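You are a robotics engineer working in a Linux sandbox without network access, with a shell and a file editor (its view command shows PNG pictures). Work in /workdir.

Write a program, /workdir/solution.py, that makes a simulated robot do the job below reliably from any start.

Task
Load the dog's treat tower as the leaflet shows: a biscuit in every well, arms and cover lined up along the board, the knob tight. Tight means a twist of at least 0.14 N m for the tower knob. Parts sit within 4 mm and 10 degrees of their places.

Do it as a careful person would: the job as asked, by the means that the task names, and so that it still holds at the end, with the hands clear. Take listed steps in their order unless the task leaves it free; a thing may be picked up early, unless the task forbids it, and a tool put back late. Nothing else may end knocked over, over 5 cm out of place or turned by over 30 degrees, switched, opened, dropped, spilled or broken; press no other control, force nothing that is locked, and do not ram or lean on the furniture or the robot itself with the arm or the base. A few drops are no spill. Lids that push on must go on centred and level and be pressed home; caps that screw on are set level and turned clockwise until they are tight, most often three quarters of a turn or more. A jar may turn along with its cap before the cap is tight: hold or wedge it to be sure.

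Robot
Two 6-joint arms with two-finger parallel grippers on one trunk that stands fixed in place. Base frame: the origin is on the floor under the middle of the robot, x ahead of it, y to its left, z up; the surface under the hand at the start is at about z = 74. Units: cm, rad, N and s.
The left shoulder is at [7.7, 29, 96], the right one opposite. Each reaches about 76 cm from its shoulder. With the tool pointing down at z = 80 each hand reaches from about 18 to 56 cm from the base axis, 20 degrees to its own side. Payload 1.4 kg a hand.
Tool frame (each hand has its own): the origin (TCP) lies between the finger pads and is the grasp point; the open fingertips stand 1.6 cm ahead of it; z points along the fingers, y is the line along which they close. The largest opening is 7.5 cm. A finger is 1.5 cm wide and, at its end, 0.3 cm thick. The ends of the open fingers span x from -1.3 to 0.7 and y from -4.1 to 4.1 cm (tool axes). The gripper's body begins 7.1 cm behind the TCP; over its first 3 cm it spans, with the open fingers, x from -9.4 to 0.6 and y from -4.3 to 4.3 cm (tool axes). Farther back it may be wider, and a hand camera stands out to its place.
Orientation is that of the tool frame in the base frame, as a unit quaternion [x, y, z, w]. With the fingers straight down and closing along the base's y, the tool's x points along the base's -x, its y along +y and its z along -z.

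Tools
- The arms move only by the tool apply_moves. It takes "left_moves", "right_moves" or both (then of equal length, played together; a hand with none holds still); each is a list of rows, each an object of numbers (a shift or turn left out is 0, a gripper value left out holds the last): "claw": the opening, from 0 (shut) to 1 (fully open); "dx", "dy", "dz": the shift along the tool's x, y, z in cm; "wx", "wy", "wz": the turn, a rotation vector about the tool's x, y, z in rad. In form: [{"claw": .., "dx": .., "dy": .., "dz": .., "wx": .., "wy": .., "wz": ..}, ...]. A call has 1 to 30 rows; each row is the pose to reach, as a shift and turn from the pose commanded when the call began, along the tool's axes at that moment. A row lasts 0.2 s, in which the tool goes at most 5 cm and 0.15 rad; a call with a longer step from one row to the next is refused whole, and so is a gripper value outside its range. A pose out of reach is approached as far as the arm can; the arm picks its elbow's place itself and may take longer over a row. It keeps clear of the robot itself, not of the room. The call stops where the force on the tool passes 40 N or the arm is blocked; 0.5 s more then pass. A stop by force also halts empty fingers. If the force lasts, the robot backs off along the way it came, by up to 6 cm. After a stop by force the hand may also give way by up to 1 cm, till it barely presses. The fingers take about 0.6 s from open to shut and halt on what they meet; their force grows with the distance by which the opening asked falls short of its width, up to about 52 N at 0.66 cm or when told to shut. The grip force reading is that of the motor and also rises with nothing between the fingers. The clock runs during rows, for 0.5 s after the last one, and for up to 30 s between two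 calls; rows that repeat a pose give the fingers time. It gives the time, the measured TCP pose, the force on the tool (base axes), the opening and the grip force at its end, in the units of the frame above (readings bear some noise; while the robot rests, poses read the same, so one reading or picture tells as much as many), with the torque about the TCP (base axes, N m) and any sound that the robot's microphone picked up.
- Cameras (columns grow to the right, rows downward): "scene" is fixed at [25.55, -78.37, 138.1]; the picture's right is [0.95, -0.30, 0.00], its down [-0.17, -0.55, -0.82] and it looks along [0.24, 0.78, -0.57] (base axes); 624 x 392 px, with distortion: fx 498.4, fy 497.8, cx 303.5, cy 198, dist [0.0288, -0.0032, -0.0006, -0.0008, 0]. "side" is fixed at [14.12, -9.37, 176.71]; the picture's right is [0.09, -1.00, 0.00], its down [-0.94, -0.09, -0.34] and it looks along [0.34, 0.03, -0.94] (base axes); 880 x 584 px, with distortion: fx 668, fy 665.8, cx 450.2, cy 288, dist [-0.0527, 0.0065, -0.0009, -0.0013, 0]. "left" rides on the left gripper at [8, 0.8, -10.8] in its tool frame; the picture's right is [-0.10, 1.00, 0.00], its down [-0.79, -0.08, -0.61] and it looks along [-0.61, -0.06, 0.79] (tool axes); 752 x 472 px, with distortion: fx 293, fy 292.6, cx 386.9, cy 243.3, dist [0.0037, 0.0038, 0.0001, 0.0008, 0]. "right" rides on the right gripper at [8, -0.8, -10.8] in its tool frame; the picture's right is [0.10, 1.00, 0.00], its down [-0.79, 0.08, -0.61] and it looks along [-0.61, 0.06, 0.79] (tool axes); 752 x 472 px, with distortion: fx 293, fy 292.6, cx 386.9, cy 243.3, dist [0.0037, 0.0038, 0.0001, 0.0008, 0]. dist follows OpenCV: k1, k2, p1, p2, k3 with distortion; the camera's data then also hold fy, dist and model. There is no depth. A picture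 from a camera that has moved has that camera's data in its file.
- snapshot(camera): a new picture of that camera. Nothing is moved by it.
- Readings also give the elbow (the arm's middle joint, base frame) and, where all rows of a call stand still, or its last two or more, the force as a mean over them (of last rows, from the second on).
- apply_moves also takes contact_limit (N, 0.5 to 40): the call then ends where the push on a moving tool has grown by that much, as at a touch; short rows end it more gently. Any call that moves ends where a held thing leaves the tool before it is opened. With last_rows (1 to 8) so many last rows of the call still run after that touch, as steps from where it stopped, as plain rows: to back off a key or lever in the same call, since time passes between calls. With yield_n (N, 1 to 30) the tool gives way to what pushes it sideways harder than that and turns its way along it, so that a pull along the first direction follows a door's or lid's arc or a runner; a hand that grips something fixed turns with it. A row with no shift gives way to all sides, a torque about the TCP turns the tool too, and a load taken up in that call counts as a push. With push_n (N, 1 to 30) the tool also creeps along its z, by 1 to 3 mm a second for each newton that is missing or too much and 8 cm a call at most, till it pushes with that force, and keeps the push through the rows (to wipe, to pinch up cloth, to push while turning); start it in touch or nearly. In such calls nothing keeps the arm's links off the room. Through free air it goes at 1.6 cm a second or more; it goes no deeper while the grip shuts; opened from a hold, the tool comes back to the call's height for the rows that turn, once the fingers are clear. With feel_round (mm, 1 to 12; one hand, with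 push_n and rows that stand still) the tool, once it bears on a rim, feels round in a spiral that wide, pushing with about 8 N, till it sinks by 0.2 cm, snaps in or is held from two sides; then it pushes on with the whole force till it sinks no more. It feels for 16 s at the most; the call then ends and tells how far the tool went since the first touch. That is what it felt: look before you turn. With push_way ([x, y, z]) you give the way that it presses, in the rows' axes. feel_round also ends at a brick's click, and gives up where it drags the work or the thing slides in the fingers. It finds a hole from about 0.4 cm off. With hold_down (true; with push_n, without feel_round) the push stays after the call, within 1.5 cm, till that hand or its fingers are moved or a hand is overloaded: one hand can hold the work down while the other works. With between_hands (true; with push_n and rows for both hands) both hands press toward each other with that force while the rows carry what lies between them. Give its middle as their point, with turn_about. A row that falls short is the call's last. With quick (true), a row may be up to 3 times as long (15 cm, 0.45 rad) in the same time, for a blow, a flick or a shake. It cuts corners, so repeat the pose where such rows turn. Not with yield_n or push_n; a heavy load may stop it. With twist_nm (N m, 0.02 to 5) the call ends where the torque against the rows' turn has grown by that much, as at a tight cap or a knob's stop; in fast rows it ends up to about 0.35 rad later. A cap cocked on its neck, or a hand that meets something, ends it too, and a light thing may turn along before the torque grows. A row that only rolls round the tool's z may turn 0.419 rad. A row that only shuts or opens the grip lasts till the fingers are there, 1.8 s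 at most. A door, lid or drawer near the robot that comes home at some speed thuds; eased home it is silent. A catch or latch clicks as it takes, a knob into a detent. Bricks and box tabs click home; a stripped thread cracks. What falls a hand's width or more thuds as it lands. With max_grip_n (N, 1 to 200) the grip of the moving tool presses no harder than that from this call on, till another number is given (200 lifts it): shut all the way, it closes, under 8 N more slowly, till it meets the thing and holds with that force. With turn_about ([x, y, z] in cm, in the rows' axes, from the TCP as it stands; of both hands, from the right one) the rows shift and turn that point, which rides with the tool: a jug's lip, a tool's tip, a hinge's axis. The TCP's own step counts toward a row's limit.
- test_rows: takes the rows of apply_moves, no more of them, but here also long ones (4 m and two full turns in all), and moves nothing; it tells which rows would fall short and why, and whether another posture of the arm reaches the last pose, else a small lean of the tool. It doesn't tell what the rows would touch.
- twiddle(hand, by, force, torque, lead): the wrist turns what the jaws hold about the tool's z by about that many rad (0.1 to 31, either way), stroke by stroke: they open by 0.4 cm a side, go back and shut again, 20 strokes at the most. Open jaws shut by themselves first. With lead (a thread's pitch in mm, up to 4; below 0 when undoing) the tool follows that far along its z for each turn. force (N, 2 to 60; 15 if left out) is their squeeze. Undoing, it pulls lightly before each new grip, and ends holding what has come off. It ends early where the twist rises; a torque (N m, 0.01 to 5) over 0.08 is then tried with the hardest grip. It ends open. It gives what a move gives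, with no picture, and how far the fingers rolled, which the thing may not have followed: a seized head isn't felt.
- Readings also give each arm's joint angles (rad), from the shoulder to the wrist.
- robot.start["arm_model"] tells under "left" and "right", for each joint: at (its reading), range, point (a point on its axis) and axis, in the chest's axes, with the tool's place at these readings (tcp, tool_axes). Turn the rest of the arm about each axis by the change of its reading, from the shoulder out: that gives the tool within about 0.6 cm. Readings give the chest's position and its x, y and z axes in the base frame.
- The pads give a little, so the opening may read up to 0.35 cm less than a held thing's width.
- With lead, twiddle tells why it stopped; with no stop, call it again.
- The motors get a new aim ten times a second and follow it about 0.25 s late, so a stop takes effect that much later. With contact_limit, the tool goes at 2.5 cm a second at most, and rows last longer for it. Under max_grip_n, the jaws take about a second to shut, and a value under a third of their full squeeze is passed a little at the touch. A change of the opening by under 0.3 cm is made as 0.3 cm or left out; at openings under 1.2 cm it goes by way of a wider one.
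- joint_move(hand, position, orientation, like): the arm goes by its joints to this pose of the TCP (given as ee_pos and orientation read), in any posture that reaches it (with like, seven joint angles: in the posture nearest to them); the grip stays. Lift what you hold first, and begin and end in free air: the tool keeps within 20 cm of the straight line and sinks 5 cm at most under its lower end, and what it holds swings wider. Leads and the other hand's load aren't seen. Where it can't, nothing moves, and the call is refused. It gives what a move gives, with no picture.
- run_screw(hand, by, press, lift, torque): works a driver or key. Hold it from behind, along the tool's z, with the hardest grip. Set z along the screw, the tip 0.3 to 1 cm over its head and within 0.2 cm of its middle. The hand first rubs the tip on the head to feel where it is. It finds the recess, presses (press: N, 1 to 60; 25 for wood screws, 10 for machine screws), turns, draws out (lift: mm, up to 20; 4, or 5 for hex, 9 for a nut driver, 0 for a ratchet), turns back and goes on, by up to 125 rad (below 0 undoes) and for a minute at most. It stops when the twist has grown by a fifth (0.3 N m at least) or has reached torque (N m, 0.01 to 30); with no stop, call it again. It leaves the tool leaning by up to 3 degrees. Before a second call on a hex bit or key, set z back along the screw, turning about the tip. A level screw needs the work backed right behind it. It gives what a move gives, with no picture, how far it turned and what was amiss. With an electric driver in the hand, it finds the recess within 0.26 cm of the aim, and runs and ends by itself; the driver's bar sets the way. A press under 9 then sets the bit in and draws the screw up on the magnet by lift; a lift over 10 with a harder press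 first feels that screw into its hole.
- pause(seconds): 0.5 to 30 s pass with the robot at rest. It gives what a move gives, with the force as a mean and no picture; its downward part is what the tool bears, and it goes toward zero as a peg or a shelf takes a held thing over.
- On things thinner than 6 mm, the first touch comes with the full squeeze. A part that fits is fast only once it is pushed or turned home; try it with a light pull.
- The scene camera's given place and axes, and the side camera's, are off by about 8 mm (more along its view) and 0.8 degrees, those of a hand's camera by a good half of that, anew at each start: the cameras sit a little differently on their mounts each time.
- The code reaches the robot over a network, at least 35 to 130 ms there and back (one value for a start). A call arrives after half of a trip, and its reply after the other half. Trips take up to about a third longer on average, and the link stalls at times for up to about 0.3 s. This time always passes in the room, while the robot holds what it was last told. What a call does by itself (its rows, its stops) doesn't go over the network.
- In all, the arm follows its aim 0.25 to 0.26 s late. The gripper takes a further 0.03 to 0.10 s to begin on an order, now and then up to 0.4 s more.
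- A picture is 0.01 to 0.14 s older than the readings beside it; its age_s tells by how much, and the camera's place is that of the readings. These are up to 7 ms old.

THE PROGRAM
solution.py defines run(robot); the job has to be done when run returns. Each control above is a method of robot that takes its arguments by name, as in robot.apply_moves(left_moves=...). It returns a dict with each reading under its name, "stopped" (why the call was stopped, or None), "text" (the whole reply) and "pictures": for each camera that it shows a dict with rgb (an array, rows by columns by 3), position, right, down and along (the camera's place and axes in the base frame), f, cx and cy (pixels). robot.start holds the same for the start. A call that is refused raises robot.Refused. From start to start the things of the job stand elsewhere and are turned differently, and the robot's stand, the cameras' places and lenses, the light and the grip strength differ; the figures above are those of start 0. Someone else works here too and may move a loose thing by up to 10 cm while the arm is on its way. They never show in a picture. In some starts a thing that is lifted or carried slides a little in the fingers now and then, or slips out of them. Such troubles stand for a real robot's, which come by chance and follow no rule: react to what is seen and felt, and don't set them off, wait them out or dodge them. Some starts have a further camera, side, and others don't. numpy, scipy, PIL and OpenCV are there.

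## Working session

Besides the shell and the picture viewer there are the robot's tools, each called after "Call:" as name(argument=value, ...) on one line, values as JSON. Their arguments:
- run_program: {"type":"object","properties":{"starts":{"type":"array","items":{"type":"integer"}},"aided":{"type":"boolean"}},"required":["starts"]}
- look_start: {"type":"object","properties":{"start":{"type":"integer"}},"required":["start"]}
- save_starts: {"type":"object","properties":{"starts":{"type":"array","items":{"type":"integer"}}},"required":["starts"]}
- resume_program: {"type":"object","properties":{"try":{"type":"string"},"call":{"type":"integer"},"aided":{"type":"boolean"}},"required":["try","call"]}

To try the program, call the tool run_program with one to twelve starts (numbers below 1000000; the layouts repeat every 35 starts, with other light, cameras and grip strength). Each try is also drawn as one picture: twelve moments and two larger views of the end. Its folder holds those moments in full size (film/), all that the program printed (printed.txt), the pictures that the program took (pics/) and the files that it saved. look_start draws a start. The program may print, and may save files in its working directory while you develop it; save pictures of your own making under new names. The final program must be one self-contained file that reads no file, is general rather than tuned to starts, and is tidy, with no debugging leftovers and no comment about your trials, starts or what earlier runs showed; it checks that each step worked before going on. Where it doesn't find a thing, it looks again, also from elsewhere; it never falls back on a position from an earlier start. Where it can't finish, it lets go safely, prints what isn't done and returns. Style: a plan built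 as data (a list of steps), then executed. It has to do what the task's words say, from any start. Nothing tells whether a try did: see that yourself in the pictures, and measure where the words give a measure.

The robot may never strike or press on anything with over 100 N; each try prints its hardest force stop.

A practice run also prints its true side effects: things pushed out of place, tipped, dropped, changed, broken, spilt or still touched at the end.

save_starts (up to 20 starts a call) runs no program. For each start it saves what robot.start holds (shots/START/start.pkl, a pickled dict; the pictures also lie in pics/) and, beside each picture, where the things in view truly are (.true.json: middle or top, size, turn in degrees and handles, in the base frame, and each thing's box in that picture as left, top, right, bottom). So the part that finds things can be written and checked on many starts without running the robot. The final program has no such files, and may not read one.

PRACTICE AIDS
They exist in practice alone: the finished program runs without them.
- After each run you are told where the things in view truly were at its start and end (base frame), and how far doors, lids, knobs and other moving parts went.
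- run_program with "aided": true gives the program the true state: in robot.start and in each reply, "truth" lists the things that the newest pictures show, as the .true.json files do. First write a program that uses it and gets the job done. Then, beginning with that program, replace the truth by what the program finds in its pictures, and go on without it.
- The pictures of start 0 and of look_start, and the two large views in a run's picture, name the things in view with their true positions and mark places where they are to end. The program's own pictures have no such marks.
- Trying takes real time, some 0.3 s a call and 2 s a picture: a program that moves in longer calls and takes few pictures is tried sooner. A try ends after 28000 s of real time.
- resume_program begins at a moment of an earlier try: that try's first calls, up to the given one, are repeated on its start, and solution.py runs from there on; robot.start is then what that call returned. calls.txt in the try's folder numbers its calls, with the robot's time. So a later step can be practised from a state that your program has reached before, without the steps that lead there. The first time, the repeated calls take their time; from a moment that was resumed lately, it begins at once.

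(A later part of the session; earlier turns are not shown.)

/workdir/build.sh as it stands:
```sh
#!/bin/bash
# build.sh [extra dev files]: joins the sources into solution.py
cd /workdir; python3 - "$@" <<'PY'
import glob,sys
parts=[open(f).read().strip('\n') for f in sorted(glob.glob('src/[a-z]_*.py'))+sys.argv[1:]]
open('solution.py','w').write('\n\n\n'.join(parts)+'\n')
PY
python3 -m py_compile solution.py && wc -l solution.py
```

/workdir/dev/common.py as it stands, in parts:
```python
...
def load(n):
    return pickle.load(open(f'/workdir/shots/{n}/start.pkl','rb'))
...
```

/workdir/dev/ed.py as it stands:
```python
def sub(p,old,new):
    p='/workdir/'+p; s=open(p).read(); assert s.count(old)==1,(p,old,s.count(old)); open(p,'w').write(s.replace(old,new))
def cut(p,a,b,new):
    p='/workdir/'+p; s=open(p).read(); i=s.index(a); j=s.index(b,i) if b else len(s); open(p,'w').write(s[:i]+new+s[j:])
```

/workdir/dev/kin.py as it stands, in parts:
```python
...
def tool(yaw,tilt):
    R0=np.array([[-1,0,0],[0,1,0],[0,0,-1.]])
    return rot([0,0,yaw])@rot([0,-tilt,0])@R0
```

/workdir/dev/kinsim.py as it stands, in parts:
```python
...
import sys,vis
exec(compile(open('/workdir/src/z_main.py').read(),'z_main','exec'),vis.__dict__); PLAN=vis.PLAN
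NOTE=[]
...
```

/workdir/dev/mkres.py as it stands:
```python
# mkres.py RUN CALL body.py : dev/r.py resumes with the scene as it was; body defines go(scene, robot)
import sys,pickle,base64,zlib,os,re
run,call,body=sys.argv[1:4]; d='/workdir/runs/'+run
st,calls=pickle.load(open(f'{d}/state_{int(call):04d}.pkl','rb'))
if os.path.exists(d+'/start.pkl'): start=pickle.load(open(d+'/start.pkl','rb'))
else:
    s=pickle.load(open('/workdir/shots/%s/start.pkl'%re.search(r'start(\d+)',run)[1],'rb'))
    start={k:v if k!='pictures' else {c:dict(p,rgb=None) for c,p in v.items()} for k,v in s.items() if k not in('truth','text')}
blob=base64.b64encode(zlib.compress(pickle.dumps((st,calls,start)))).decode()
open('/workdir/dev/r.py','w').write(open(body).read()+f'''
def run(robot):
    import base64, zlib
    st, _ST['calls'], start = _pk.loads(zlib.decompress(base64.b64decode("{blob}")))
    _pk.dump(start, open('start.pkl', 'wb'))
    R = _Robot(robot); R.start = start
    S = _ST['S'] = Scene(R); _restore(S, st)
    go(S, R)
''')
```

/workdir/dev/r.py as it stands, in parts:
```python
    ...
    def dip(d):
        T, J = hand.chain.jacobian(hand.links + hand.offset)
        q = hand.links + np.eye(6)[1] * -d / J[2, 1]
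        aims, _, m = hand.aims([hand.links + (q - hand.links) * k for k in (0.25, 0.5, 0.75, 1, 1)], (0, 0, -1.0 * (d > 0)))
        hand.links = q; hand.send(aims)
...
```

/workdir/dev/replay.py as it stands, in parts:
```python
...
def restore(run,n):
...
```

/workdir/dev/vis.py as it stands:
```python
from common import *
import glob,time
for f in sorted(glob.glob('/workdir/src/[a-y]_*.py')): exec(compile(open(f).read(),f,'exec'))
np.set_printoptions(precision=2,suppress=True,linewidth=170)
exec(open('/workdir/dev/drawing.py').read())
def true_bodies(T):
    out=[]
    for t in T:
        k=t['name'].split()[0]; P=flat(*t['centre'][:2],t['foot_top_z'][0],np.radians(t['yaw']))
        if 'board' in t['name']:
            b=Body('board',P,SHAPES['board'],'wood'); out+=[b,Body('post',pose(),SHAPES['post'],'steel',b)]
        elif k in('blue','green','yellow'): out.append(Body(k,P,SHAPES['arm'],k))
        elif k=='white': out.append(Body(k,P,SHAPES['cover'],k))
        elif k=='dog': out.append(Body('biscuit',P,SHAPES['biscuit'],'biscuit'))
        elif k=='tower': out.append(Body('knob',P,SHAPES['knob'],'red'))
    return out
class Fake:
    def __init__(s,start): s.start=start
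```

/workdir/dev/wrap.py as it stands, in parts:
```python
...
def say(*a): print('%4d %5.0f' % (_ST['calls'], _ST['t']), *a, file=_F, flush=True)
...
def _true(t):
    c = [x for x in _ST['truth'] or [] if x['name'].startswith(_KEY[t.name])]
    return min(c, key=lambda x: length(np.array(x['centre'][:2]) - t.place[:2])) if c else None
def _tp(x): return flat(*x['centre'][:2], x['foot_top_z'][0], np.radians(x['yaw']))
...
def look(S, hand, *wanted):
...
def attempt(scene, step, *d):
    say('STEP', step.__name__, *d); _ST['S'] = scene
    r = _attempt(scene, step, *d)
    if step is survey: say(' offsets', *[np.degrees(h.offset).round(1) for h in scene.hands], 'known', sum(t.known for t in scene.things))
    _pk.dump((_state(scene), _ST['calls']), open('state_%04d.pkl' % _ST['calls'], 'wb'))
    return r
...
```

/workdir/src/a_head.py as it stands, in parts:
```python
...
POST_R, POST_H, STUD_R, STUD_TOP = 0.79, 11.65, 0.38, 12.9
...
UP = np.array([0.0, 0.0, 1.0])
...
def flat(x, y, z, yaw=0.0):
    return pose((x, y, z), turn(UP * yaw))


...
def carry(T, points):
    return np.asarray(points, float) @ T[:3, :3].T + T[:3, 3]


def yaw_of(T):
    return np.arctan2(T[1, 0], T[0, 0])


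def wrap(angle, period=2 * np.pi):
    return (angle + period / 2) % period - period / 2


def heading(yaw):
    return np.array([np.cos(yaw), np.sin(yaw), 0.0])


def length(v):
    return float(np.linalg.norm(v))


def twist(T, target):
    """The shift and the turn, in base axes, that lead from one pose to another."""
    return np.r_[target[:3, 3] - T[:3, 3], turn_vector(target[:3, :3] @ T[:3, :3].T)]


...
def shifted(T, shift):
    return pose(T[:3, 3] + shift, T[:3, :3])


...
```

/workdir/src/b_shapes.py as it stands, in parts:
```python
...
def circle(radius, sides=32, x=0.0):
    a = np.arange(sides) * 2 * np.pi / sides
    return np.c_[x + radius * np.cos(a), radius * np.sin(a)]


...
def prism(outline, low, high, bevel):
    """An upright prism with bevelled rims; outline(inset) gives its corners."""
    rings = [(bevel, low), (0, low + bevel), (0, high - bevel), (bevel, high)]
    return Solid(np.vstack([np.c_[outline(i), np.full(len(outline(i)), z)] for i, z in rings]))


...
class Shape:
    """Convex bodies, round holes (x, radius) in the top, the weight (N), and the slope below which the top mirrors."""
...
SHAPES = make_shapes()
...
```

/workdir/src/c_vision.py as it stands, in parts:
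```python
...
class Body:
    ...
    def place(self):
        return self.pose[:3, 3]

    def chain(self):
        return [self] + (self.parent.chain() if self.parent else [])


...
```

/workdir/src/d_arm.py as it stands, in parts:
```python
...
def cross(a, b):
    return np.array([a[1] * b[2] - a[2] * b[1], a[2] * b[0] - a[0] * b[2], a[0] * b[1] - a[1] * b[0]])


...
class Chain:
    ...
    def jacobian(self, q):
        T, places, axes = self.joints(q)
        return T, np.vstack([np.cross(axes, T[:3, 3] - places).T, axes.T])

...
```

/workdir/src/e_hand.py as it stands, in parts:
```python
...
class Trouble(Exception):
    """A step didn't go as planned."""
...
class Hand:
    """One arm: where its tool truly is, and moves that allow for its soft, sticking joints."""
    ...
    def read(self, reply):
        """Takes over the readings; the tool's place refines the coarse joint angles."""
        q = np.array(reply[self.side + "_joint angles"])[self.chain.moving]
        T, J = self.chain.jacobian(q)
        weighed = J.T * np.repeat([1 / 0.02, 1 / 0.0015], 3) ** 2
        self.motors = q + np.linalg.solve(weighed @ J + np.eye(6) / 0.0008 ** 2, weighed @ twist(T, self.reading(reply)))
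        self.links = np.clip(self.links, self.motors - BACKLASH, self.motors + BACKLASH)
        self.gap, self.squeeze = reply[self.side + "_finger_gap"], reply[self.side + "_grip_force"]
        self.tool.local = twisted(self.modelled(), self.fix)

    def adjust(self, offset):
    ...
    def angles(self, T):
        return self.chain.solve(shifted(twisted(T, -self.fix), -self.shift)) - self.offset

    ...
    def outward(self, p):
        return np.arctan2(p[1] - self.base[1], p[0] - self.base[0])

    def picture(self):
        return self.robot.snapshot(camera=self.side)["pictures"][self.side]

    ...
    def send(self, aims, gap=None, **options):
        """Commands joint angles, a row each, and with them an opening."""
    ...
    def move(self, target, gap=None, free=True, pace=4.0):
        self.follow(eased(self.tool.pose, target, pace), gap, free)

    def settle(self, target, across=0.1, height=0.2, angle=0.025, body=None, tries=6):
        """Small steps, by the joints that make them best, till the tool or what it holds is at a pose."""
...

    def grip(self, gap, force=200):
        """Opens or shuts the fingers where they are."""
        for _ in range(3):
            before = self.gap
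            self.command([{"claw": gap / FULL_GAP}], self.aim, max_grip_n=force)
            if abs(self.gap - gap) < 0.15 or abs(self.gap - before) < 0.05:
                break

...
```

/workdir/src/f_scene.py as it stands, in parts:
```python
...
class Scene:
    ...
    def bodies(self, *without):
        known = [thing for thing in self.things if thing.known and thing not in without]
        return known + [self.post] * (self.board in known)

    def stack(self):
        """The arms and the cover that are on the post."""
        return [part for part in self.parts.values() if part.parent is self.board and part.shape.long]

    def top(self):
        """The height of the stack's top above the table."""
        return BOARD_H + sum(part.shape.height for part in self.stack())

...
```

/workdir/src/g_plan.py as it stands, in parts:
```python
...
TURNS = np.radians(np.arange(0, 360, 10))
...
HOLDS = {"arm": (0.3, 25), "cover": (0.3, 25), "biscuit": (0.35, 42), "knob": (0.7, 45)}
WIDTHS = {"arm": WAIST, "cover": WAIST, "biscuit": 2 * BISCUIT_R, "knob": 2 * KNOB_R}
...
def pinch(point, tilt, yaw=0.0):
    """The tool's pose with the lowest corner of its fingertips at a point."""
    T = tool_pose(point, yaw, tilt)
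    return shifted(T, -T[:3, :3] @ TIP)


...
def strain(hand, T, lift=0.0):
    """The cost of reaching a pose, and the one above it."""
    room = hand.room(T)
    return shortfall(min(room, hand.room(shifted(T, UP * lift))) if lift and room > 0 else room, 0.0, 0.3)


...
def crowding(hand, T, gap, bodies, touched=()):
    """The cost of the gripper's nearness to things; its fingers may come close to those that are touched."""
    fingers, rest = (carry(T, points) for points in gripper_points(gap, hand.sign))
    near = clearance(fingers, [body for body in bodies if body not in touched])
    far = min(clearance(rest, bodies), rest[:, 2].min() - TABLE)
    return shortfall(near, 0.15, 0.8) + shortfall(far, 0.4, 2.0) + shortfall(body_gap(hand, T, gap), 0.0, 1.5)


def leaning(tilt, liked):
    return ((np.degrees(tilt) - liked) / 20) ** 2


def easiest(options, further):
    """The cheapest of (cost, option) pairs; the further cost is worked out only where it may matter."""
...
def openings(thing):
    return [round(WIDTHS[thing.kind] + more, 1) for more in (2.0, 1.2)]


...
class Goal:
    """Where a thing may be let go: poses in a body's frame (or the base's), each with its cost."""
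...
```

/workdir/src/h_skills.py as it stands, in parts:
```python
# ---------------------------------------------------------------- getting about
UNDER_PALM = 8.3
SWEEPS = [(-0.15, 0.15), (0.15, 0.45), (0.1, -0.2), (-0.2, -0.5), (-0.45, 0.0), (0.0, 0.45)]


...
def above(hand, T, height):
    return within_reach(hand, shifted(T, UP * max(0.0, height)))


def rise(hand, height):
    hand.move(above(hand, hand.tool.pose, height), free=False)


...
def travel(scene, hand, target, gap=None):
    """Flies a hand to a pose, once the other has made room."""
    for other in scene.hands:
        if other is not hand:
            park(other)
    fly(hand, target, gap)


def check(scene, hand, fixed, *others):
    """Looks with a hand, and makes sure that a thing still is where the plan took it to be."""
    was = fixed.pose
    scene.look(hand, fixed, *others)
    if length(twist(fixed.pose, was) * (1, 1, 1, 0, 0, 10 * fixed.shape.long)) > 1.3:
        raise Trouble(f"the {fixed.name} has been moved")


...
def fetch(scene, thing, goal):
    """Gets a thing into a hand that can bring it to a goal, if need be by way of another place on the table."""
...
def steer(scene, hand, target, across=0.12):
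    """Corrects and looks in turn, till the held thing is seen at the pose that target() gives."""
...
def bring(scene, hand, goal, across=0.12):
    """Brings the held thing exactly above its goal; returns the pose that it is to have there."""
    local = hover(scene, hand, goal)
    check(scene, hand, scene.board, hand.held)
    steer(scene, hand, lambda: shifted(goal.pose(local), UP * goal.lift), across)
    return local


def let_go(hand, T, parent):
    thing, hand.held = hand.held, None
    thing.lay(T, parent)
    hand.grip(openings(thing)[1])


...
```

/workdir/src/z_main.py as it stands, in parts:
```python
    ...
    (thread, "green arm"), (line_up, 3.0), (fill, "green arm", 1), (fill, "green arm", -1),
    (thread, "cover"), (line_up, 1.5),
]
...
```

```bash
cd /workdir/dev && python3 - <<'E'
from ed import *
sub('src/e_hand.py','''        self.gap, self.squeeze = reply[self.side + "_finger_gap"], reply[self.side + "_grip_force"]
''','''        self.gap, self.squeeze = reply[self.side + "_finger_gap"], reply[self.side + "_grip_force"]
        self.torque = reply[self.side + "_wrist_torque"]
''')
sub('src/e_hand.py','''    def grip(self, gap, force=200):''','''    def dip(self, depth):
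        """Goes down, or up, by the shoulder alone: that keeps the tool from straying, and presses only lightly."""
        slope = self.chain.jacobian(self.links + self.offset)[1][2, 1]
        path = [self.links - np.eye(6)[1] * k * depth / slope for k in (0.25, 0.5, 0.75, 1, 1)]
        aims = self.aims(path, -UP * (depth > 0))[0]
        self.links = path[-1]
        self.send(aims)

    def grip(self, gap, force=200):''')
open('../src/g_plan.py','a').write('''


class Stroke:
    """The fingers' way around the knob on the post, clockwise through an arc that faces the hand's shoulder."""

    def __init__(self, scene, hand, tilt, arc):
        self.knob, self.hand, self.tilt, self.arc = scene.parts["knob"], hand, tilt, arc

    def pose(self, turned):
        yaw = self.hand.outward(self.knob.place) + self.arc / 2 - turned
        return flat(*self.knob.place, yaw) @ pinch((-0.3, 0, HOLDS["knob"][0]), self.tilt)

    def path(self, start, end):
        return [self.pose(turned) for turned in np.linspace(start, end, int(abs(end - start) / 0.07) + 3)[1:]]


def best_stroke(scene):
    """The cost of the best way to turn the knob, and that way."""
    strokes = [Stroke(scene, hand, tilt, arc) for hand in scene.hands for tilt in np.radians(np.arange(25, 66, 5))
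               for arc in np.radians([90, 75, 60, 45, 30])]
    options = [(leaning(s.tilt, 42) + 5 / s.arc + max(strain(s.hand, s.pose(t), 3.0) for t in (0, s.arc)), s) for s in strokes]
    gap, touched = openings(scene.parts["knob"])[0], [scene.board, scene.post, *scene.parts.values()]
    return easiest(options, lambda s: max(crowding(s.hand, T, gap, scene.bodies(), touched) for T in s.path(0, s.arc)[::-4]))
''')
open('../src/h_skills.py','a').write('''

def set_knob(scene):
    """Sets the knob level on the stud, where it sinks in by some millimetres."""
    knob = scene.parts["knob"]
    if knob.parent is scene.board:
        return
    goal = Goal(scene.board, 0.4, [(0.0, flat(0, 0, STUD_TOP, yaw)) for yaw in TURNS])
    hand = fetch(scene, knob, goal)
    local = bring(scene, hand, goal, 0.07)
    for _ in range(6):
        hand.dip(knob.place[2] - goal.pose(local)[2, 3] + 0.7)
        check(scene, hand, scene.board, knob)
        miss = twist(goal.pose(local), knob.pose)
        if length(miss[:2]) < 0.2 and miss[2] < -0.05:
            let_go(hand, shifted(goal.pose(local), UP * miss[2]), scene.board)
            rise(hand, 4.0)
            return
        hand.dip(-1.0)
        steer(scene, hand, lambda: shifted(goal.pose(local), UP * goal.lift), 0.07)
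    raise Trouble("the knob doesn't sink onto the stud")


def tighten(scene):
    """Turns the knob down stroke by stroke, in small steps near the cover, till the twist has grown enough."""
    knob, stroke = scene.parts["knob"], best_stroke(scene)[1]
    if stroke is None:
        raise Trouble("no hand can turn the knob")
    hand, gap, twists = stroke.hand, openings(knob)[0], []
    travel(scene, hand, above(hand, stroke.pose(0), 4.0), gap)
    check(scene, hand, scene.board, knob)
    hand.move(stroke.pose(0), pace=2.0)
    for _ in range(int(MOST_TURNS * 2 * np.pi / stroke.arc)):
        check(scene, hand, scene.board, knob)
        hand.settle(stroke.pose(0), across=0.15, height=0.2)
        hand.grip(WIDTHS["knob"] - 1.0)
        step = 0.035 if knob.local[2, 3] < scene.top() + 0.22 else 0.3
        ends = np.linspace(0, stroke.arc, int(stroke.arc / step) + 2)
        for start, end in zip(ends, ends[1:]):
            hand.follow(stroke.path(start, end), free=False)
            twists.append(hand.torque[2])
            if twists[-1] > np.median(twists) + TIGHT:
                hand.grip(gap)
                rise(hand, 4.0)
                return
        hand.grip(gap)
        hand.follow(stroke.path(stroke.arc, 0))
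    raise Trouble("the knob doesn't get tight")
''')
sub('src/h_skills.py','UNDER_PALM = 8.3\n','UNDER_PALM = 8.3\nMOST_TURNS, TIGHT = 10, 0.3\n')
sub('src/z_main.py','(thread, "cover"), (line_up, 1.5),','(thread, "cover"), (line_up, 1.5), (set_knob,), (tighten,),')
E
cat > k5.py <<'E'
TIGHT = 0.6
_follow = Hand.follow
def follow(hand, poses, gap=None, free=True):
    _follow(hand, poses, gap, free)
    if hand.squeeze > 20 and not hand.held:
        o = _ST['last']; s = hand.side
        say('turn %.1f' % np.degrees(yaw_of(hand.tool.pose)), 'short', ((hand.angles(poses[-1]) - hand.motors) * 1000).round(), 'F', o[s + '_wrist_force'], 'M', o[s + '_wrist_torque'], 'gap', hand.gap)
        if hand.torque[2] > 0.16: truth(hand)
Hand.follow = follow
def truth(hand):
    hand.picture()
    say('    ', *[(x['name'][:5], x['centre'][2], x['yaw']) for x in _ST['truth'] if x['name'][:5] in ('tower', 'treat', 'white', 'green', 'blue ') and 'leaf' not in x['name']])
def go(S, R):
    attempt(S, set_knob); attempt(S, tighten); S.look(S.hands[0], S.board, *S.stack()); truth(S.hands[0])
E
python3 mkres.py 026_start4 422 k5.py && ../build.sh dev/wrap.py dev/r.py
```

```text
1814 solution.py
```

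Call:
resume_program(try="026_start4", call=422, aided=true)

```text
start 4: the program ran to its end; ended at 1402 s after 416 calls; force stops 0; side effects: none; picture: runs/035_start4/film.png
truly, at the start (base frame, cm): treat tower board middle [55.4, -1.2, 80.4], turned -89.0 degrees; blue swivel arm middle [56.9, -22.4, 75.2], turned -10.0 degrees; dog biscuit middle [32.4, 7.3, 74.7], turned 15.0 degrees; dog biscuit middle [35.7, 0.0, 74.7], turned -93.0 degrees; yellow swivel arm middle [48.8, 36.0, 75.2], turned -18.0 degrees; dog biscuit middle [38.7, 25.3, 74.7], turned 174.0 degrees; dog biscuit middle [29.8, 13.1, 74.7], turned 17.0 degrees; green swivel arm middle [54.7, -37.0, 75.2], turned 153.0 degrees; dog biscuit middle [39.6, -17.5, 74.7], turned 169.0 degrees; dog biscuit middle [30.5, -0.4, 74.7], turned -12.0 degrees; white swivel cover middle [54.3, 22.9, 74.7], turned 6.0 degrees; tower knob middle [40.9, -6.7, 75.2], turned -24.0 degrees
truly, at the end (base frame, cm): treat tower board middle [55.4, -1.3, 80.4], turned -89.0 degrees; blue swivel arm middle [55.4, -1.3, 78.4], turned 91.0 degrees; yellow swivel arm middle [55.4, -1.3, 80.8], turned -89.0 degrees; green swivel arm middle [55.4, -1.3, 83.2], turned -89.0 degrees; white swivel cover middle [55.4, -1.3, 85.1], turned -88.0 degrees; tower knob middle [55.4, -1.3, 87.1], turned -102.0 degrees; treat tower leaflet middle [81.1, 10.8, 87.3], turned -93.0 degrees
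```

```bash
cd /workdir && ls runs | tail -1; cut -c1-470 runs/035_start4/log.txt | sed 's/  */ /g' | cut -d' ' -f4- | sed 's/ [lr] d.*est/ est/; s/yaw.*tilt/tilt/' > /tmp/l.txt; wc -l /tmp/l.txt; grep -v '^turn' /tmp/l.txt | head -60 | cut -c1-150; echo; tail -42 /tmp/l.txt
```

```text
035_start4
284 /tmp/l.txt
STEP set_knob
take knob left tilt 45 [40.96 -7.09 74. ]
look 1 l d[-0.1 0. -0.3 0.6 -0.5 0.1] knob 0.77/42 0.3s
look 2 l d[ 0. -0. -0. 0.2 -0.1 -0. ] knob 0.73/40 0.2s
gap 3.88 49.9
look 3 est[ 0.02 -0.04 16.94] true[ 0.2 0.1 17. ] tilt 0.5/0 0.3s
look 4 est[ 0.2 -0.13 14.53] true[ 0.4 -0.01 14.6 ] tilt 0.3/1 0.3s
look 5 est[-0.08 0.05 14.67] true[ 0.1 0.2 14.7] tilt 0.6/2 0.2s
look 6 est[-0.09 -0.09 13.83] true[ 0. 0. 13.8] tilt 0.6/0 0.2s
STEP tighten
look 7 est[ 0. -0. 13.89] true[ 0. 0. 13.8] tilt 0.0/0 0.2s
look 8 est[ 0. -0. 13.89] true[ 0. 0. 13.8] tilt 0.0/0 0.3s
look 9 est[ 0. -0. 13.87] true[ 0. -0. 13.8] tilt 0.0/0 0.2s
look 10 est[ 0. -0. 13.84] true[ 0. -0. 13.8] tilt 0.0/0 0.3s
look 11 est[ 0. -0. 13.8] true[ 0. -0. 13.8] tilt 0.0/0 0.1s
look 12 est[ 0. -0. 13.77] true[ 0. -0. 13.7] tilt 0.0/0 0.2s
look 13 est[ 0. -0. 13.74] true[ 0. -0. 13.7] tilt 0.0/0 0.2s
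look 14 est[ 0. -0. 13.71] true[ 0. -0. 13.7] tilt 0.0/0 0.2s
look 15 est[ 0. -0. 13.67] true[ 0. -0. 13.6] tilt 0.0/0 0.2s
look 16 est[ 0. -0. 13.65] true[ 0. -0. 13.6] tilt 0.0/0 0.2s
look 17 est[ 0. -0. 13.62] true[ 0. -0. 13.6] tilt 0.0/0 0.2s
look 18 est[ 0. -0. 13.6] true[ 0. -0. 13.5] tilt 0.0/0 0.2s
look 19 est[ 0. -0. 13.56] true[ 0. -0. 13.5] tilt 0.0/0 0.2s
look 20 est[ 0. -0. 13.53] true[ 0. -0. 13.5] tilt 0.0/0 0.3s
look 21 est[ 0. -0. 13.5] true[ 0. -0. 13.5] tilt 0.0/0 0.2s
look 22 est[ 0. -0. 13.47] true[ 0. -0. 13.4] tilt 0.0/0 0.2s
look 23 est[ 0. -0. 13.45] true[ 0. -0. 13.4] tilt 0.0/0 0.2s
look 24 est[ 0. -0. 13.41] true[ 0. -0. 13.4] tilt 0.0/0 0.2s
look 25 est[ 0. -0. 13.38] true[ 0. -0. 13.3] tilt 0.0/0 0.2s
look 26 est[ 0. -0. 13.35] true[ 0. -0. 13.3] tilt 0.0/0 0.2s
look 27 est[ 0. -0. 13.32] true[ 0. -0. 13.3] tilt 0.0/0 0.2s
look 28 est[ 0. -0. 13.28] true[ 0. -0. 13.2] tilt 0.0/0 0.2s
look 29 est[ 0. -0. 13.25] true[ 0. -0. 13.2] tilt 0.0/0 0.3s
look 30 est[ 0. -0. 13.21] true[ 0. -0. 13.2] tilt 0.0/0 0.2s
look 31 est[ 0. -0. 13.17] true[ 0. -0. 13.1] tilt 0.0/0 0.2s
look 32 est[ 0. -0. 13.15] true[ 0. -0. 13.1] tilt 0.0/0 0.3s
('treat', 80.4, -89.0) ('blue ', 78.4, 91.0) ('green', 83.2, -89.0) ('white', 85.1, -87.0) ('tower', 87.1, -88.0)
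('treat', 80.4, -89.0) ('blue ', 78.4, 91.0) ('green', 83.2, -89.0) ('white', 85.1, -87.0) ('tower', 87.1, -92.0)
('treat', 80.4, -89.0) ('blue ', 78.4, 91.0) ('green', 83.2, -89.0) ('white', 85.1, -87.0) ('tower', 87.1, -94.0)
('treat', 80.4, -89.0) ('blue ', 78.4, 91.0) ('green', 83.2, -89.0) ('white', 85.1, -87.0) ('tower', 87.1, -95.0)
('treat', 80.4, -89.0) ('blue ', 78.4, 91.0) ('green', 83.2, -89.0) ('white', 85.1, -88.0) ('tower', 87.1, -98.0)
('treat', 80.4, -89.0) ('blue ', 78.4, 91.0) ('green', 83.2, -89.0) ('white', 85.1, -88.0) ('tower', 87.1, -99.0)
('treat', 80.4, -89.0) ('blue ', 78.4, 91.0) ('green', 83.2, -89.0) ('white', 85.1, -88.0) ('tower', 87.1, -101.0)
('treat', 80.4, -89.0) ('blue ', 78.4, 91.0) ('green', 83.2, -89.0) ('white', 85.1, -88.0) ('tower', 87.1, -102.0)
look 33 l d[0. 0. 0.6 0.2 0. 0.1] board 0.85/187 blue 0.87/25 yaw 0.1/0 yello 0.88/26 yaw -0.1/0 green 0.90/28 yaw -0.1/0 cover 0.85/42 yaw 1.0/1 0.2s
('treat', 80.4, -89.0) ('blue ', 78.4, 91.0) ('green', 83.2, -89.0) ('white', 85.1, -88.0) ('tower', 87.1, -102.0)

turn -167.1 short [ 4. -4. 5. 3. 10. 1.] F [-1.5, -1.4, 0.9] M [0.24, -0.1, -0.04] gap 3.81
turn -168.7 short [ 5. -2. 1. 6. 14. 8.] F [-2.5, -0.7, 0.2] M [0.16, -0.03, 0.01] gap 3.81
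turn -170.8 short [ 6. -1. -0. 8. 13. 7.] F [-2.0, -0.2, 0.9] M [0.04, 0.02, 0.04] gap 3.81
turn -172.6 short [ 5. -2. 1. 6. 12. 8.] F [-0.5, -0.4, 1.6] M [0.03, 0.0, 0.02] gap 3.81
turn -174.9 short [ 5. -2. 3. 3. 10. 4.] F [-3.0, -2.1, 0.2] M [0.26, -0.13, 0.04] gap 3.81
turn -176.7 short [ 5. -2. 1. 6. 14. 8.] F [-1.2, -0.4, 0.7] M [0.09, -0.03, 0.03] gap 3.81
turn -178.3 short [ 7. 3. -9. 16. 17. 15.] F [-2.5, -1.7, 0.0] M [-0.24, 0.25, -0.03] gap 3.81
turn 179.3 short [ 7. -2. 1. 6. 11. 10.] F [-0.8, -0.1, 0.6] M [0.17, 0.01, -0.01] gap 3.81
turn 177.2 short [ 4. -1. 0. 5. 8. 7.] F [-2.1, -2.1, -0.3] M [0.1, -0.02, 0.02] gap 3.81
turn 175.5 short [ 5. 1. -4. 10. 11. 11.] F [-1.8, -1.6, -0.8] M [0.1, -0.01, 0.02] gap 3.81
turn 173.3 short [ 5. -0. -1. 6. 9. 8.] F [-2.9, -0.7, -0.4] M [0.1, -0.01, 0.02] gap 3.81
turn 170.9 short [ 5. -4. 6. -1. 6. 1.] F [-2.2, -1.6, 0.3] M [0.33, -0.2, 0.02] gap 3.81
turn 169.2 short [ 5. -1. 2. 3. 8. 6.] F [-3.0, -2.1, 0.1] M [0.13, -0.05, 0.01] gap 3.81
turn 167.3 short [ 5. 0. -2. 5. 10. 8.] F [-1.2, -0.6, 0.5] M [0.1, -0.08, 0.07] gap 3.81
turn 165.3 short [ 5. 0. -2. 4. 10. 7.] F [-1.8, -0.7, 0.1] M [0.11, -0.05, 0.07] gap 3.81
look 32 est[ 0. -0. 13.15] true[ 0. -0. 13.1] tilt 0.0/0 0.3s
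turn -106.1 short [ 3. -10. 12. -5. 23. 14.] F [-0.1, 0.2, 2.4] M [-0.02, -0.15, 0.09] gap 3.81
turn -107.9 short [ 2. -9. 10. -3. 21. 15.] F [-0.8, -0.2, 0.4] M [-0.03, -0.02, 0.1] gap 3.81
turn -109.8 short [ 3. -11. 15. -8. 24. 18.] F [-0.3, -1.0, 2.0] M [0.04, -0.14, 0.07] gap 3.81
turn -111.6 short [ 2. -12. 18. -11. 25. 21.] F [0.9, -0.7, 1.9] M [0.2, -0.17, 0.08] gap 3.81
turn -113.9 short [ 3. -8. 9. -2. 23. 15.] F [-0.2, -0.1, 1.1] M [-0.03, 0.03, 0.13] gap 3.81
turn -115.8 short [ 3. -9. 11. -3. 24. 17.] F [-0.2, 0.1, 0.9] M [-0.02, 0.01, 0.16] gap 3.81
turn -117.5 short [ 3. -11. 14. -6. 26. 21.] F [0.4, 0.0, 0.7] M [-0.01, -0.03, 0.12] gap 3.81
turn -119.6 short [ 3. -9. 12. -3. 24. 19.] F [-1.9, -1.2, 0.7] M [-0.02, 0.01, 0.17] gap 3.81
('treat', 80.4, -89.0) ('blue ', 78.4, 91.0) ('green', 83.2, -89.0) ('white', 85.1, -87.0) ('tower', 87.1, -88.0)
turn -121.6 short [ 3. -9. 11. -3. 26. 20.] F [-1.3, -0.7, 2.4] M [0.02, -0.04, 0.16] gap 3.81
turn -123.5 short [ 4. -9. 12. -3. 26. 21.] F [0.1, -0.4, 0.8] M [0.01, -0.01, 0.2] gap 3.81
('treat', 80.4, -89.0) ('blue ', 78.4, 91.0) ('green', 83.2, -89.0) ('white', 85.1, -87.0) ('tower', 87.1, -92.0)
turn -125.4 short [ 4. -8. 9. -1. 28. 22.] F [-0.3, 0.5, 0.8] M [-0.01, 0.08, 0.18] gap 3.81
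('treat', 80.4, -89.0) ('blue ', 78.4, 91.0) ('green', 83.2, -89.0) ('white', 85.1, -87.0) ('tower', 87.1, -94.0)
turn -127.4 short [ 6. -10. 12. -4. 31. 25.] F [-0.8, -1.4, 1.8] M [0.09, -0.12, 0.25] gap 3.81
('treat', 80.4, -89.0) ('blue ', 78.4, 91.0) ('green', 83.2, -89.0) ('white', 85.1, -87.0) ('tower', 87.1, -95.0)
turn -129.5 short [ 4. -8. 8. 1. 25. 20.] F [-2.2, -1.6, 0.8] M [0.04, -0.02, 0.17] gap 3.81
('treat', 80.4, -89.0) ('blue ', 78.4, 91.0) ('green', 83.2, -89.0) ('white', 85.1, -88.0) ('tower', 87.1, -98.0)
turn -131.4 short [ 6. -9. 11. -2. 29. 24.] F [-1.1, -1.1, 0.4] M [0.13, -0.08, 0.17] gap 3.81
('treat', 80.4, -89.0) ('blue ', 78.4, 91.0) ('green', 83.2, -89.0) ('white', 85.1, -88.0) ('tower', 87.1, -99.0)
turn -133.4 short [ 5. -9. 13. -4. 28. 23.] F [-1.4, -1.1, 0.6] M [0.14, -0.05, 0.24] gap 3.81
('treat', 80.4, -89.0) ('blue ', 78.4, 91.0) ('green', 83.2, -89.0) ('white', 85.1, -88.0) ('tower', 87.1, -101.0)
turn -134.0 short [ 9. -7. 5. 5. 48. 43.] F [1.1, -1.0, 0.3] M [0.05, 0.12, 0.68] gap 3.81
('treat', 80.4, -89.0) ('blue ', 78.4, 91.0) ('green', 83.2, -89.0) ('white', 85.1, -88.0) ('tower', 87.1, -102.0)
look 33 l d[0. 0. 0.6 0.2 0. 0.1] board 0.85/187 blue 0.87/25 yaw 0.1/0 yello 0.88/26 yaw -0.1/0 green 0.90/28 yaw -0.1/0 cover 0.85/42 yaw 1.0/1 0.2s
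('treat', 80.4, -89.0) ('blue ', 78.4, 91.0) ('green', 83.2, -89.0) ('white', 85.1, -88.0) ('tower', 87.1, -102.0)
```

```bash
cd /workdir && grep '^turn' /tmp/l.txt | head -n -16 | sed 's/.*M \[//; s/\].*//' | awk -F, '{print $3+0}' | sort -n | awk '{a[NR]=$1} END{print NR, a[1], a[int(NR*.05)], a[int(NR/2)], a[int(NR*.95)], a[NR]}'; head -3 runs/035_start4/calls.txt | cut -c1-150; tail -3 runs/035_start4/calls.txt | cut -c1-150; grep 'look 32' runs/035_start4/log.txt | cut -c1-40; tail -1 runs/035_start4/log.txt | cut -c1-40; ls runs/035_start4
```

```text
222 -0.07 -0.03 0.03 0.07 0.1
1 1.4 s apply_moves
2 2.2 s joint_move
3 5.4 s apply_moves
836 1401.8 s apply_moves
837 1401.8 s snapshot
838 1402.1 s snapshot
 806  1371  look 32 r d[-0.  0.  0. -0. 
 838  1402      ('treat', 80.4, -89.0) (
calls.txt
film
film.png
log.txt
looks
pics
printed.txt
solution.py
start.pkl
state_0442.pkl
state_0836.pkl
```

```bash
cd /workdir/dev && cat > k6.py <<'E'
def truth(hand):
    hand.picture()
    say('    ', *[(x['name'][:5], x['centre'], x['yaw']) for x in _ST['truth'] if x['name'][:5] in ('tower', 'treat', 'white') and 'leaf' not in x['name']])
def go(S, R):
    knob, stroke = S.parts["knob"], best_stroke(S)[1]; hand = stroke.hand
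    travel(S, hand, above(hand, stroke.pose(0), 4.0), 5.9)
    check(S, hand, S.board, knob); hand.move(stroke.pose(0), pace=2.0); check(S, hand, S.board, knob)
    hand.settle(stroke.pose(0), across=0.15, height=0.2); hand.grip(2.9); truth(hand)
    ends = np.radians(np.arange(0, 13, 1.0))
    for a, b in zip(ends, ends[1:]):
        hand.follow(stroke.path(a, b), free=False); o = _ST['last']
        say('turn %.0f %.1f' % (np.degrees(b), np.degrees(yaw_of(hand.tool.pose))), o[hand.side + '_wrist_force'], hand.torque, hand.gap); truth(hand)
    hand.grip(5.9); truth(hand); rise(hand, 4)
E
python3 mkres.py 035_start4 836 k6.py && ../build.sh dev/wrap.py dev/r.py
```

```text
1813 solution.py
```

Call:
resume_program(try="035_start4", call=836, aided=true)

```text
start 4: the program ran to its end; ended at 1440 s after 37 calls; force stops 0; side effects: none; picture: runs/036_start4/film.png
truly, at the start (base frame, cm): treat tower board middle [55.4, -1.2, 80.4], turned -89.0 degrees; blue swivel arm middle [56.9, -22.4, 75.2], turned -10.0 degrees; dog biscuit middle [32.4, 7.3, 74.7], turned 15.0 degrees; dog biscuit middle [35.7, 0.0, 74.7], turned -93.0 degrees; yellow swivel arm middle [48.8, 36.0, 75.2], turned -18.0 degrees; dog biscuit middle [38.7, 25.3, 74.7], turned 174.0 degrees; dog biscuit middle [29.8, 13.1, 74.7], turned 17.0 degrees; green swivel arm middle [54.7, -37.0, 75.2], turned 153.0 degrees; dog biscuit middle [39.6, -17.5, 74.7], turned 169.0 degrees; dog biscuit middle [30.5, -0.4, 74.7], turned -12.0 degrees; white swivel cover middle [54.3, 22.9, 74.7], turned 6.0 degrees; tower knob middle [40.9, -6.7, 75.2], turned -24.0 degrees
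truly, at the end (base frame, cm): treat tower board middle [55.2, -1.2, 80.4], turned -91.0 degrees; blue swivel arm middle [55.2, -1.2, 78.4], turned 89.0 degrees; yellow swivel arm middle [55.2, -1.2, 80.8], turned -91.0 degrees; green swivel arm middle [55.2, -1.2, 83.2], turned -91.0 degrees; white swivel cover middle [55.2, -1.2, 85.1], turned -90.0 degrees; tower knob middle [55.2, -1.2, 87.1], turned -104.0 degrees; treat tower leaflet middle [81.1, 10.8, 87.3], turned -93.0 degrees; scrap tray middle [48.0, -52.2, 75.1], turned -90.0 degrees; thumb nut middle [48.5, -70.0, 86.0], turned -90.0 degrees; stove fan head middle [46.7, -70.0, 83.0], turned -90.0 degrees; stove fan foot middle [48.5, -70.0, 80.1], turned -90.0 degrees
```

```bash
cd /workdir && cut -c1-170 runs/036_start4/log.txt | sed 's/  */ /g' | cut -d' ' -f4-
```

```text
look 1 l d[-0. 0.1 -0.2 0.5 0.1 0.1] board 0.78/184 knob 0.68/42 est[ 0. -0. 13.21] true[ 0. -0. 13.1] yaw 12.0/-13 tilt 0.0/0 0.3s
look 2 l d[-0. 0. 0. -0.1 -0.1 0. ] board 0.75/303 knob 0.74/40 est[ 0. -0. 13.2] true[ 0. -0. 13.1] yaw 11.5/-13 tilt 0.0/0 0.2s
('treat', [55.4, -1.3, 80.4], -89.0) ('white', [55.4, -1.3, 85.1], -88.0) ('tower', [55.4, -1.3, 87.1], -102.0)
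turn 1 -167.7 [0.4, -1.3, -0.3] [0.35, 0.15, 0.45] 3.81
('treat', [55.4, -1.3, 80.4], -89.0) ('white', [55.4, -1.3, 85.1], -88.0) ('tower', [55.4, -1.3, 87.1], -102.0)
turn 2 -167.7 [0.2, -2.4, 0.8] [0.41, 0.2, 0.72] 3.85
('treat', [55.4, -1.3, 80.4], -89.0) ('white', [55.4, -1.3, 85.1], -88.0) ('tower', [55.4, -1.3, 87.1], -102.0)
turn 3 -167.7 [-0.4, -3.7, 1.3] [0.38, 0.2, 0.81] 3.85
('treat', [55.4, -1.3, 80.4], -89.0) ('white', [55.4, -1.3, 85.1], -88.0) ('tower', [55.4, -1.3, 87.1], -102.0)
turn 4 -167.9 [0.3, -4.1, 1.6] [0.34, 0.17, 0.95] 3.85
('treat', [55.4, -1.3, 80.4], -89.0) ('white', [55.4, -1.3, 85.1], -88.0) ('tower', [55.4, -1.3, 87.1], -102.0)
turn 5 -168.2 [0.9, -3.8, 1.3] [0.34, 0.19, 1.08] 3.85
('treat', [55.4, -1.3, 80.4], -89.0) ('white', [55.4, -1.3, 85.1], -88.0) ('tower', [55.4, -1.3, 87.1], -102.0)
turn 6 -168.9 [1.5, -5.8, 1.3] [0.34, 0.14, 1.18] 3.88
('treat', [55.3, -1.3, 80.4], -89.0) ('white', [55.3, -1.3, 85.1], -88.0) ('tower', [55.3, -1.3, 87.1], -102.0)
turn 7 -169.6 [-0.1, -3.8, 2.4] [0.41, 0.25, 1.21] 3.88
('treat', [55.3, -1.3, 80.4], -90.0) ('white', [55.2, -1.2, 85.1], -89.0) ('tower', [55.3, -1.2, 87.1], -103.0)
turn 8 -170.1 [-0.6, -5.0, 2.3] [0.32, 0.15, 1.25] 3.88
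('treat', [55.3, -1.2, 80.4], -90.0) ('white', [55.2, -1.2, 85.1], -89.0) ('tower', [55.3, -1.2, 87.1], -103.0)
turn 9 -171.2 [-1.4, -2.9, 2.4] [0.39, 0.2, 1.24] 3.88
('treat', [55.2, -1.2, 80.4], -91.0) ('white', [55.2, -1.2, 85.1], -90.0) ('tower', [55.2, -1.2, 87.1], -104.0)
turn 10 -173.1 [-1.7, -1.5, 2.4] [0.14, 0.1, 0.79] 3.88
('treat', [55.2, -1.2, 80.4], -91.0) ('white', [55.2, -1.2, 85.1], -90.0) ('tower', [55.2, -1.2, 87.1], -104.0)
turn 11 -174.0 [0.4, -3.8, 1.1] [0.1, 0.07, 0.91] 3.88
('treat', [55.2, -1.2, 80.4], -91.0) ('white', [55.2, -1.2, 85.1], -90.0) ('tower', [55.2, -1.2, 87.1], -104.0)
turn 12 -175.1 [-0.8, -3.8, 1.8] [0.17, 0.11, 0.9] 3.88
('treat', [55.2, -1.2, 80.4], -91.0) ('white', [55.2, -1.2, 85.1], -90.0) ('tower', [55.2, -1.2, 87.1], -104.0)
('treat', [55.2, -1.2, 80.4], -91.0) ('white', [55.2, -1.2, 85.1], -90.0) ('tower', [55.2, -1.2, 87.1], -104.0)
```

```bash
cd /workdir/dev && python3 - <<'E'
from ed import *
sub('dev/wrap.py',"key=lambda x: length(np.array(x['centre'][:2]) - t.place[:2]))","key=lambda x: length(np.array(x['centre']) - carry(t.pose, (0, 0, t.shape.height / 2))))")
E
cat > t34.py <<'E'
from replay import *
import glob,vis
# error of the held biscuit along the line of sight, for several model sizes
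runs=sys.argv[1:]
cases=[]
for run in runs:
    seq=[]
    for f in sorted(glob.glob(f'/workdir/runs/{run}/looks/*.pkl')):
        n=int(f[-7:-4]); st,side,wanted,p,tr=pickle.load(open(f,'rb'))
        if wanted and wanted[-1]>=6 and st['things'][wanted[-1]][2] is not None and st['things'][wanted[-1]][2]<0: cases.append((run,n))
cases=cases[::2]; print(len(cases))
for R,H,bev in [(1.5,1.47,0.1),(1.48,1.47,0.1),(1.5,1.43,0.1),(1.48,1.43,0.1),(1.47,1.42,0.1)]:
    vis.SHAPES['biscuit']=Shape([prism(lambda i: circle(R - i, 24), 0, H, bev)], H); out={}
    for run,n in cases:
        S,hand,wanted,tr=restore(run,n); k=wanted[-1]
        try: S.look(hand,*wanted); S.look(hand,*wanted)
        except Trouble: continue
        b=[x for x in tr if 'board' in x['name']][0]; est=carry(k.pose,(0,0,H/2))-S.board.place
        t=min((np.array(x['centre'])-(*b['centre'][:2],74) for x in tr if x['name'].startswith('dog')),key=lambda t:length(t-est))
        if length(t-est)>1: continue
        a=heading(yaw_of(hand.tool.pose)+np.pi); e=est-t
        out.setdefault((run[-2:],hand.side[0]),[]).append((e@a,e@np.cross(UP,a),e[2]))
    al=np.vstack(list(out.values())); print(R,H,'mean',al.mean(0),'sd',al.std(0),' '.join('%s%s %.2f'%(*k,np.mean(v,0)[0]) for k,v in out.items()))
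E
python3 t34.py 026_start1 026_start4 026_start8 026_start19
```

```text
49
1.5 1.47 mean [ 0.23 -0.02 -0.07] sd [0.14 0.08 0.06] t1l 0.20 t1r 0.05 t4l 0.34 t4r 0.25 t8l 0.26 t8r 0.26 19l 0.31 19r 0.16
1.48 1.47 mean [ 0.14 -0.02 -0.04] sd [0.14 0.08 0.06] t1l 0.10 t1r -0.03 t4l 0.24 t4r 0.15 t8l 0.19 t8r 0.17 19l 0.24 19r 0.07
1.5 1.43 mean [ 0.11 -0.02 -0.02] sd [0.14 0.08 0.06] t1l 0.06 t1r -0.10 t4l 0.22 t4r 0.14 t8l 0.20 t8r 0.11 19l 0.21 19r 0.03
1.48 1.43 mean [ 0.02 -0.02  0.01] sd [0.15 0.07 0.06] t1l -0.06 t1r -0.19 t4l 0.11 t4r 0.09 t8l 0.14 t8r 0.02 19l 0.10 19r -0.06
1.47 1.42 mean [-0.08 -0.03  0.04] sd [0.15 0.07 0.06] t1l -0.14 t1r -0.28 t4l 0.00 t4r -0.10 t8l 0.04 t8r -0.06 19l -0.00 19r -0.15
```

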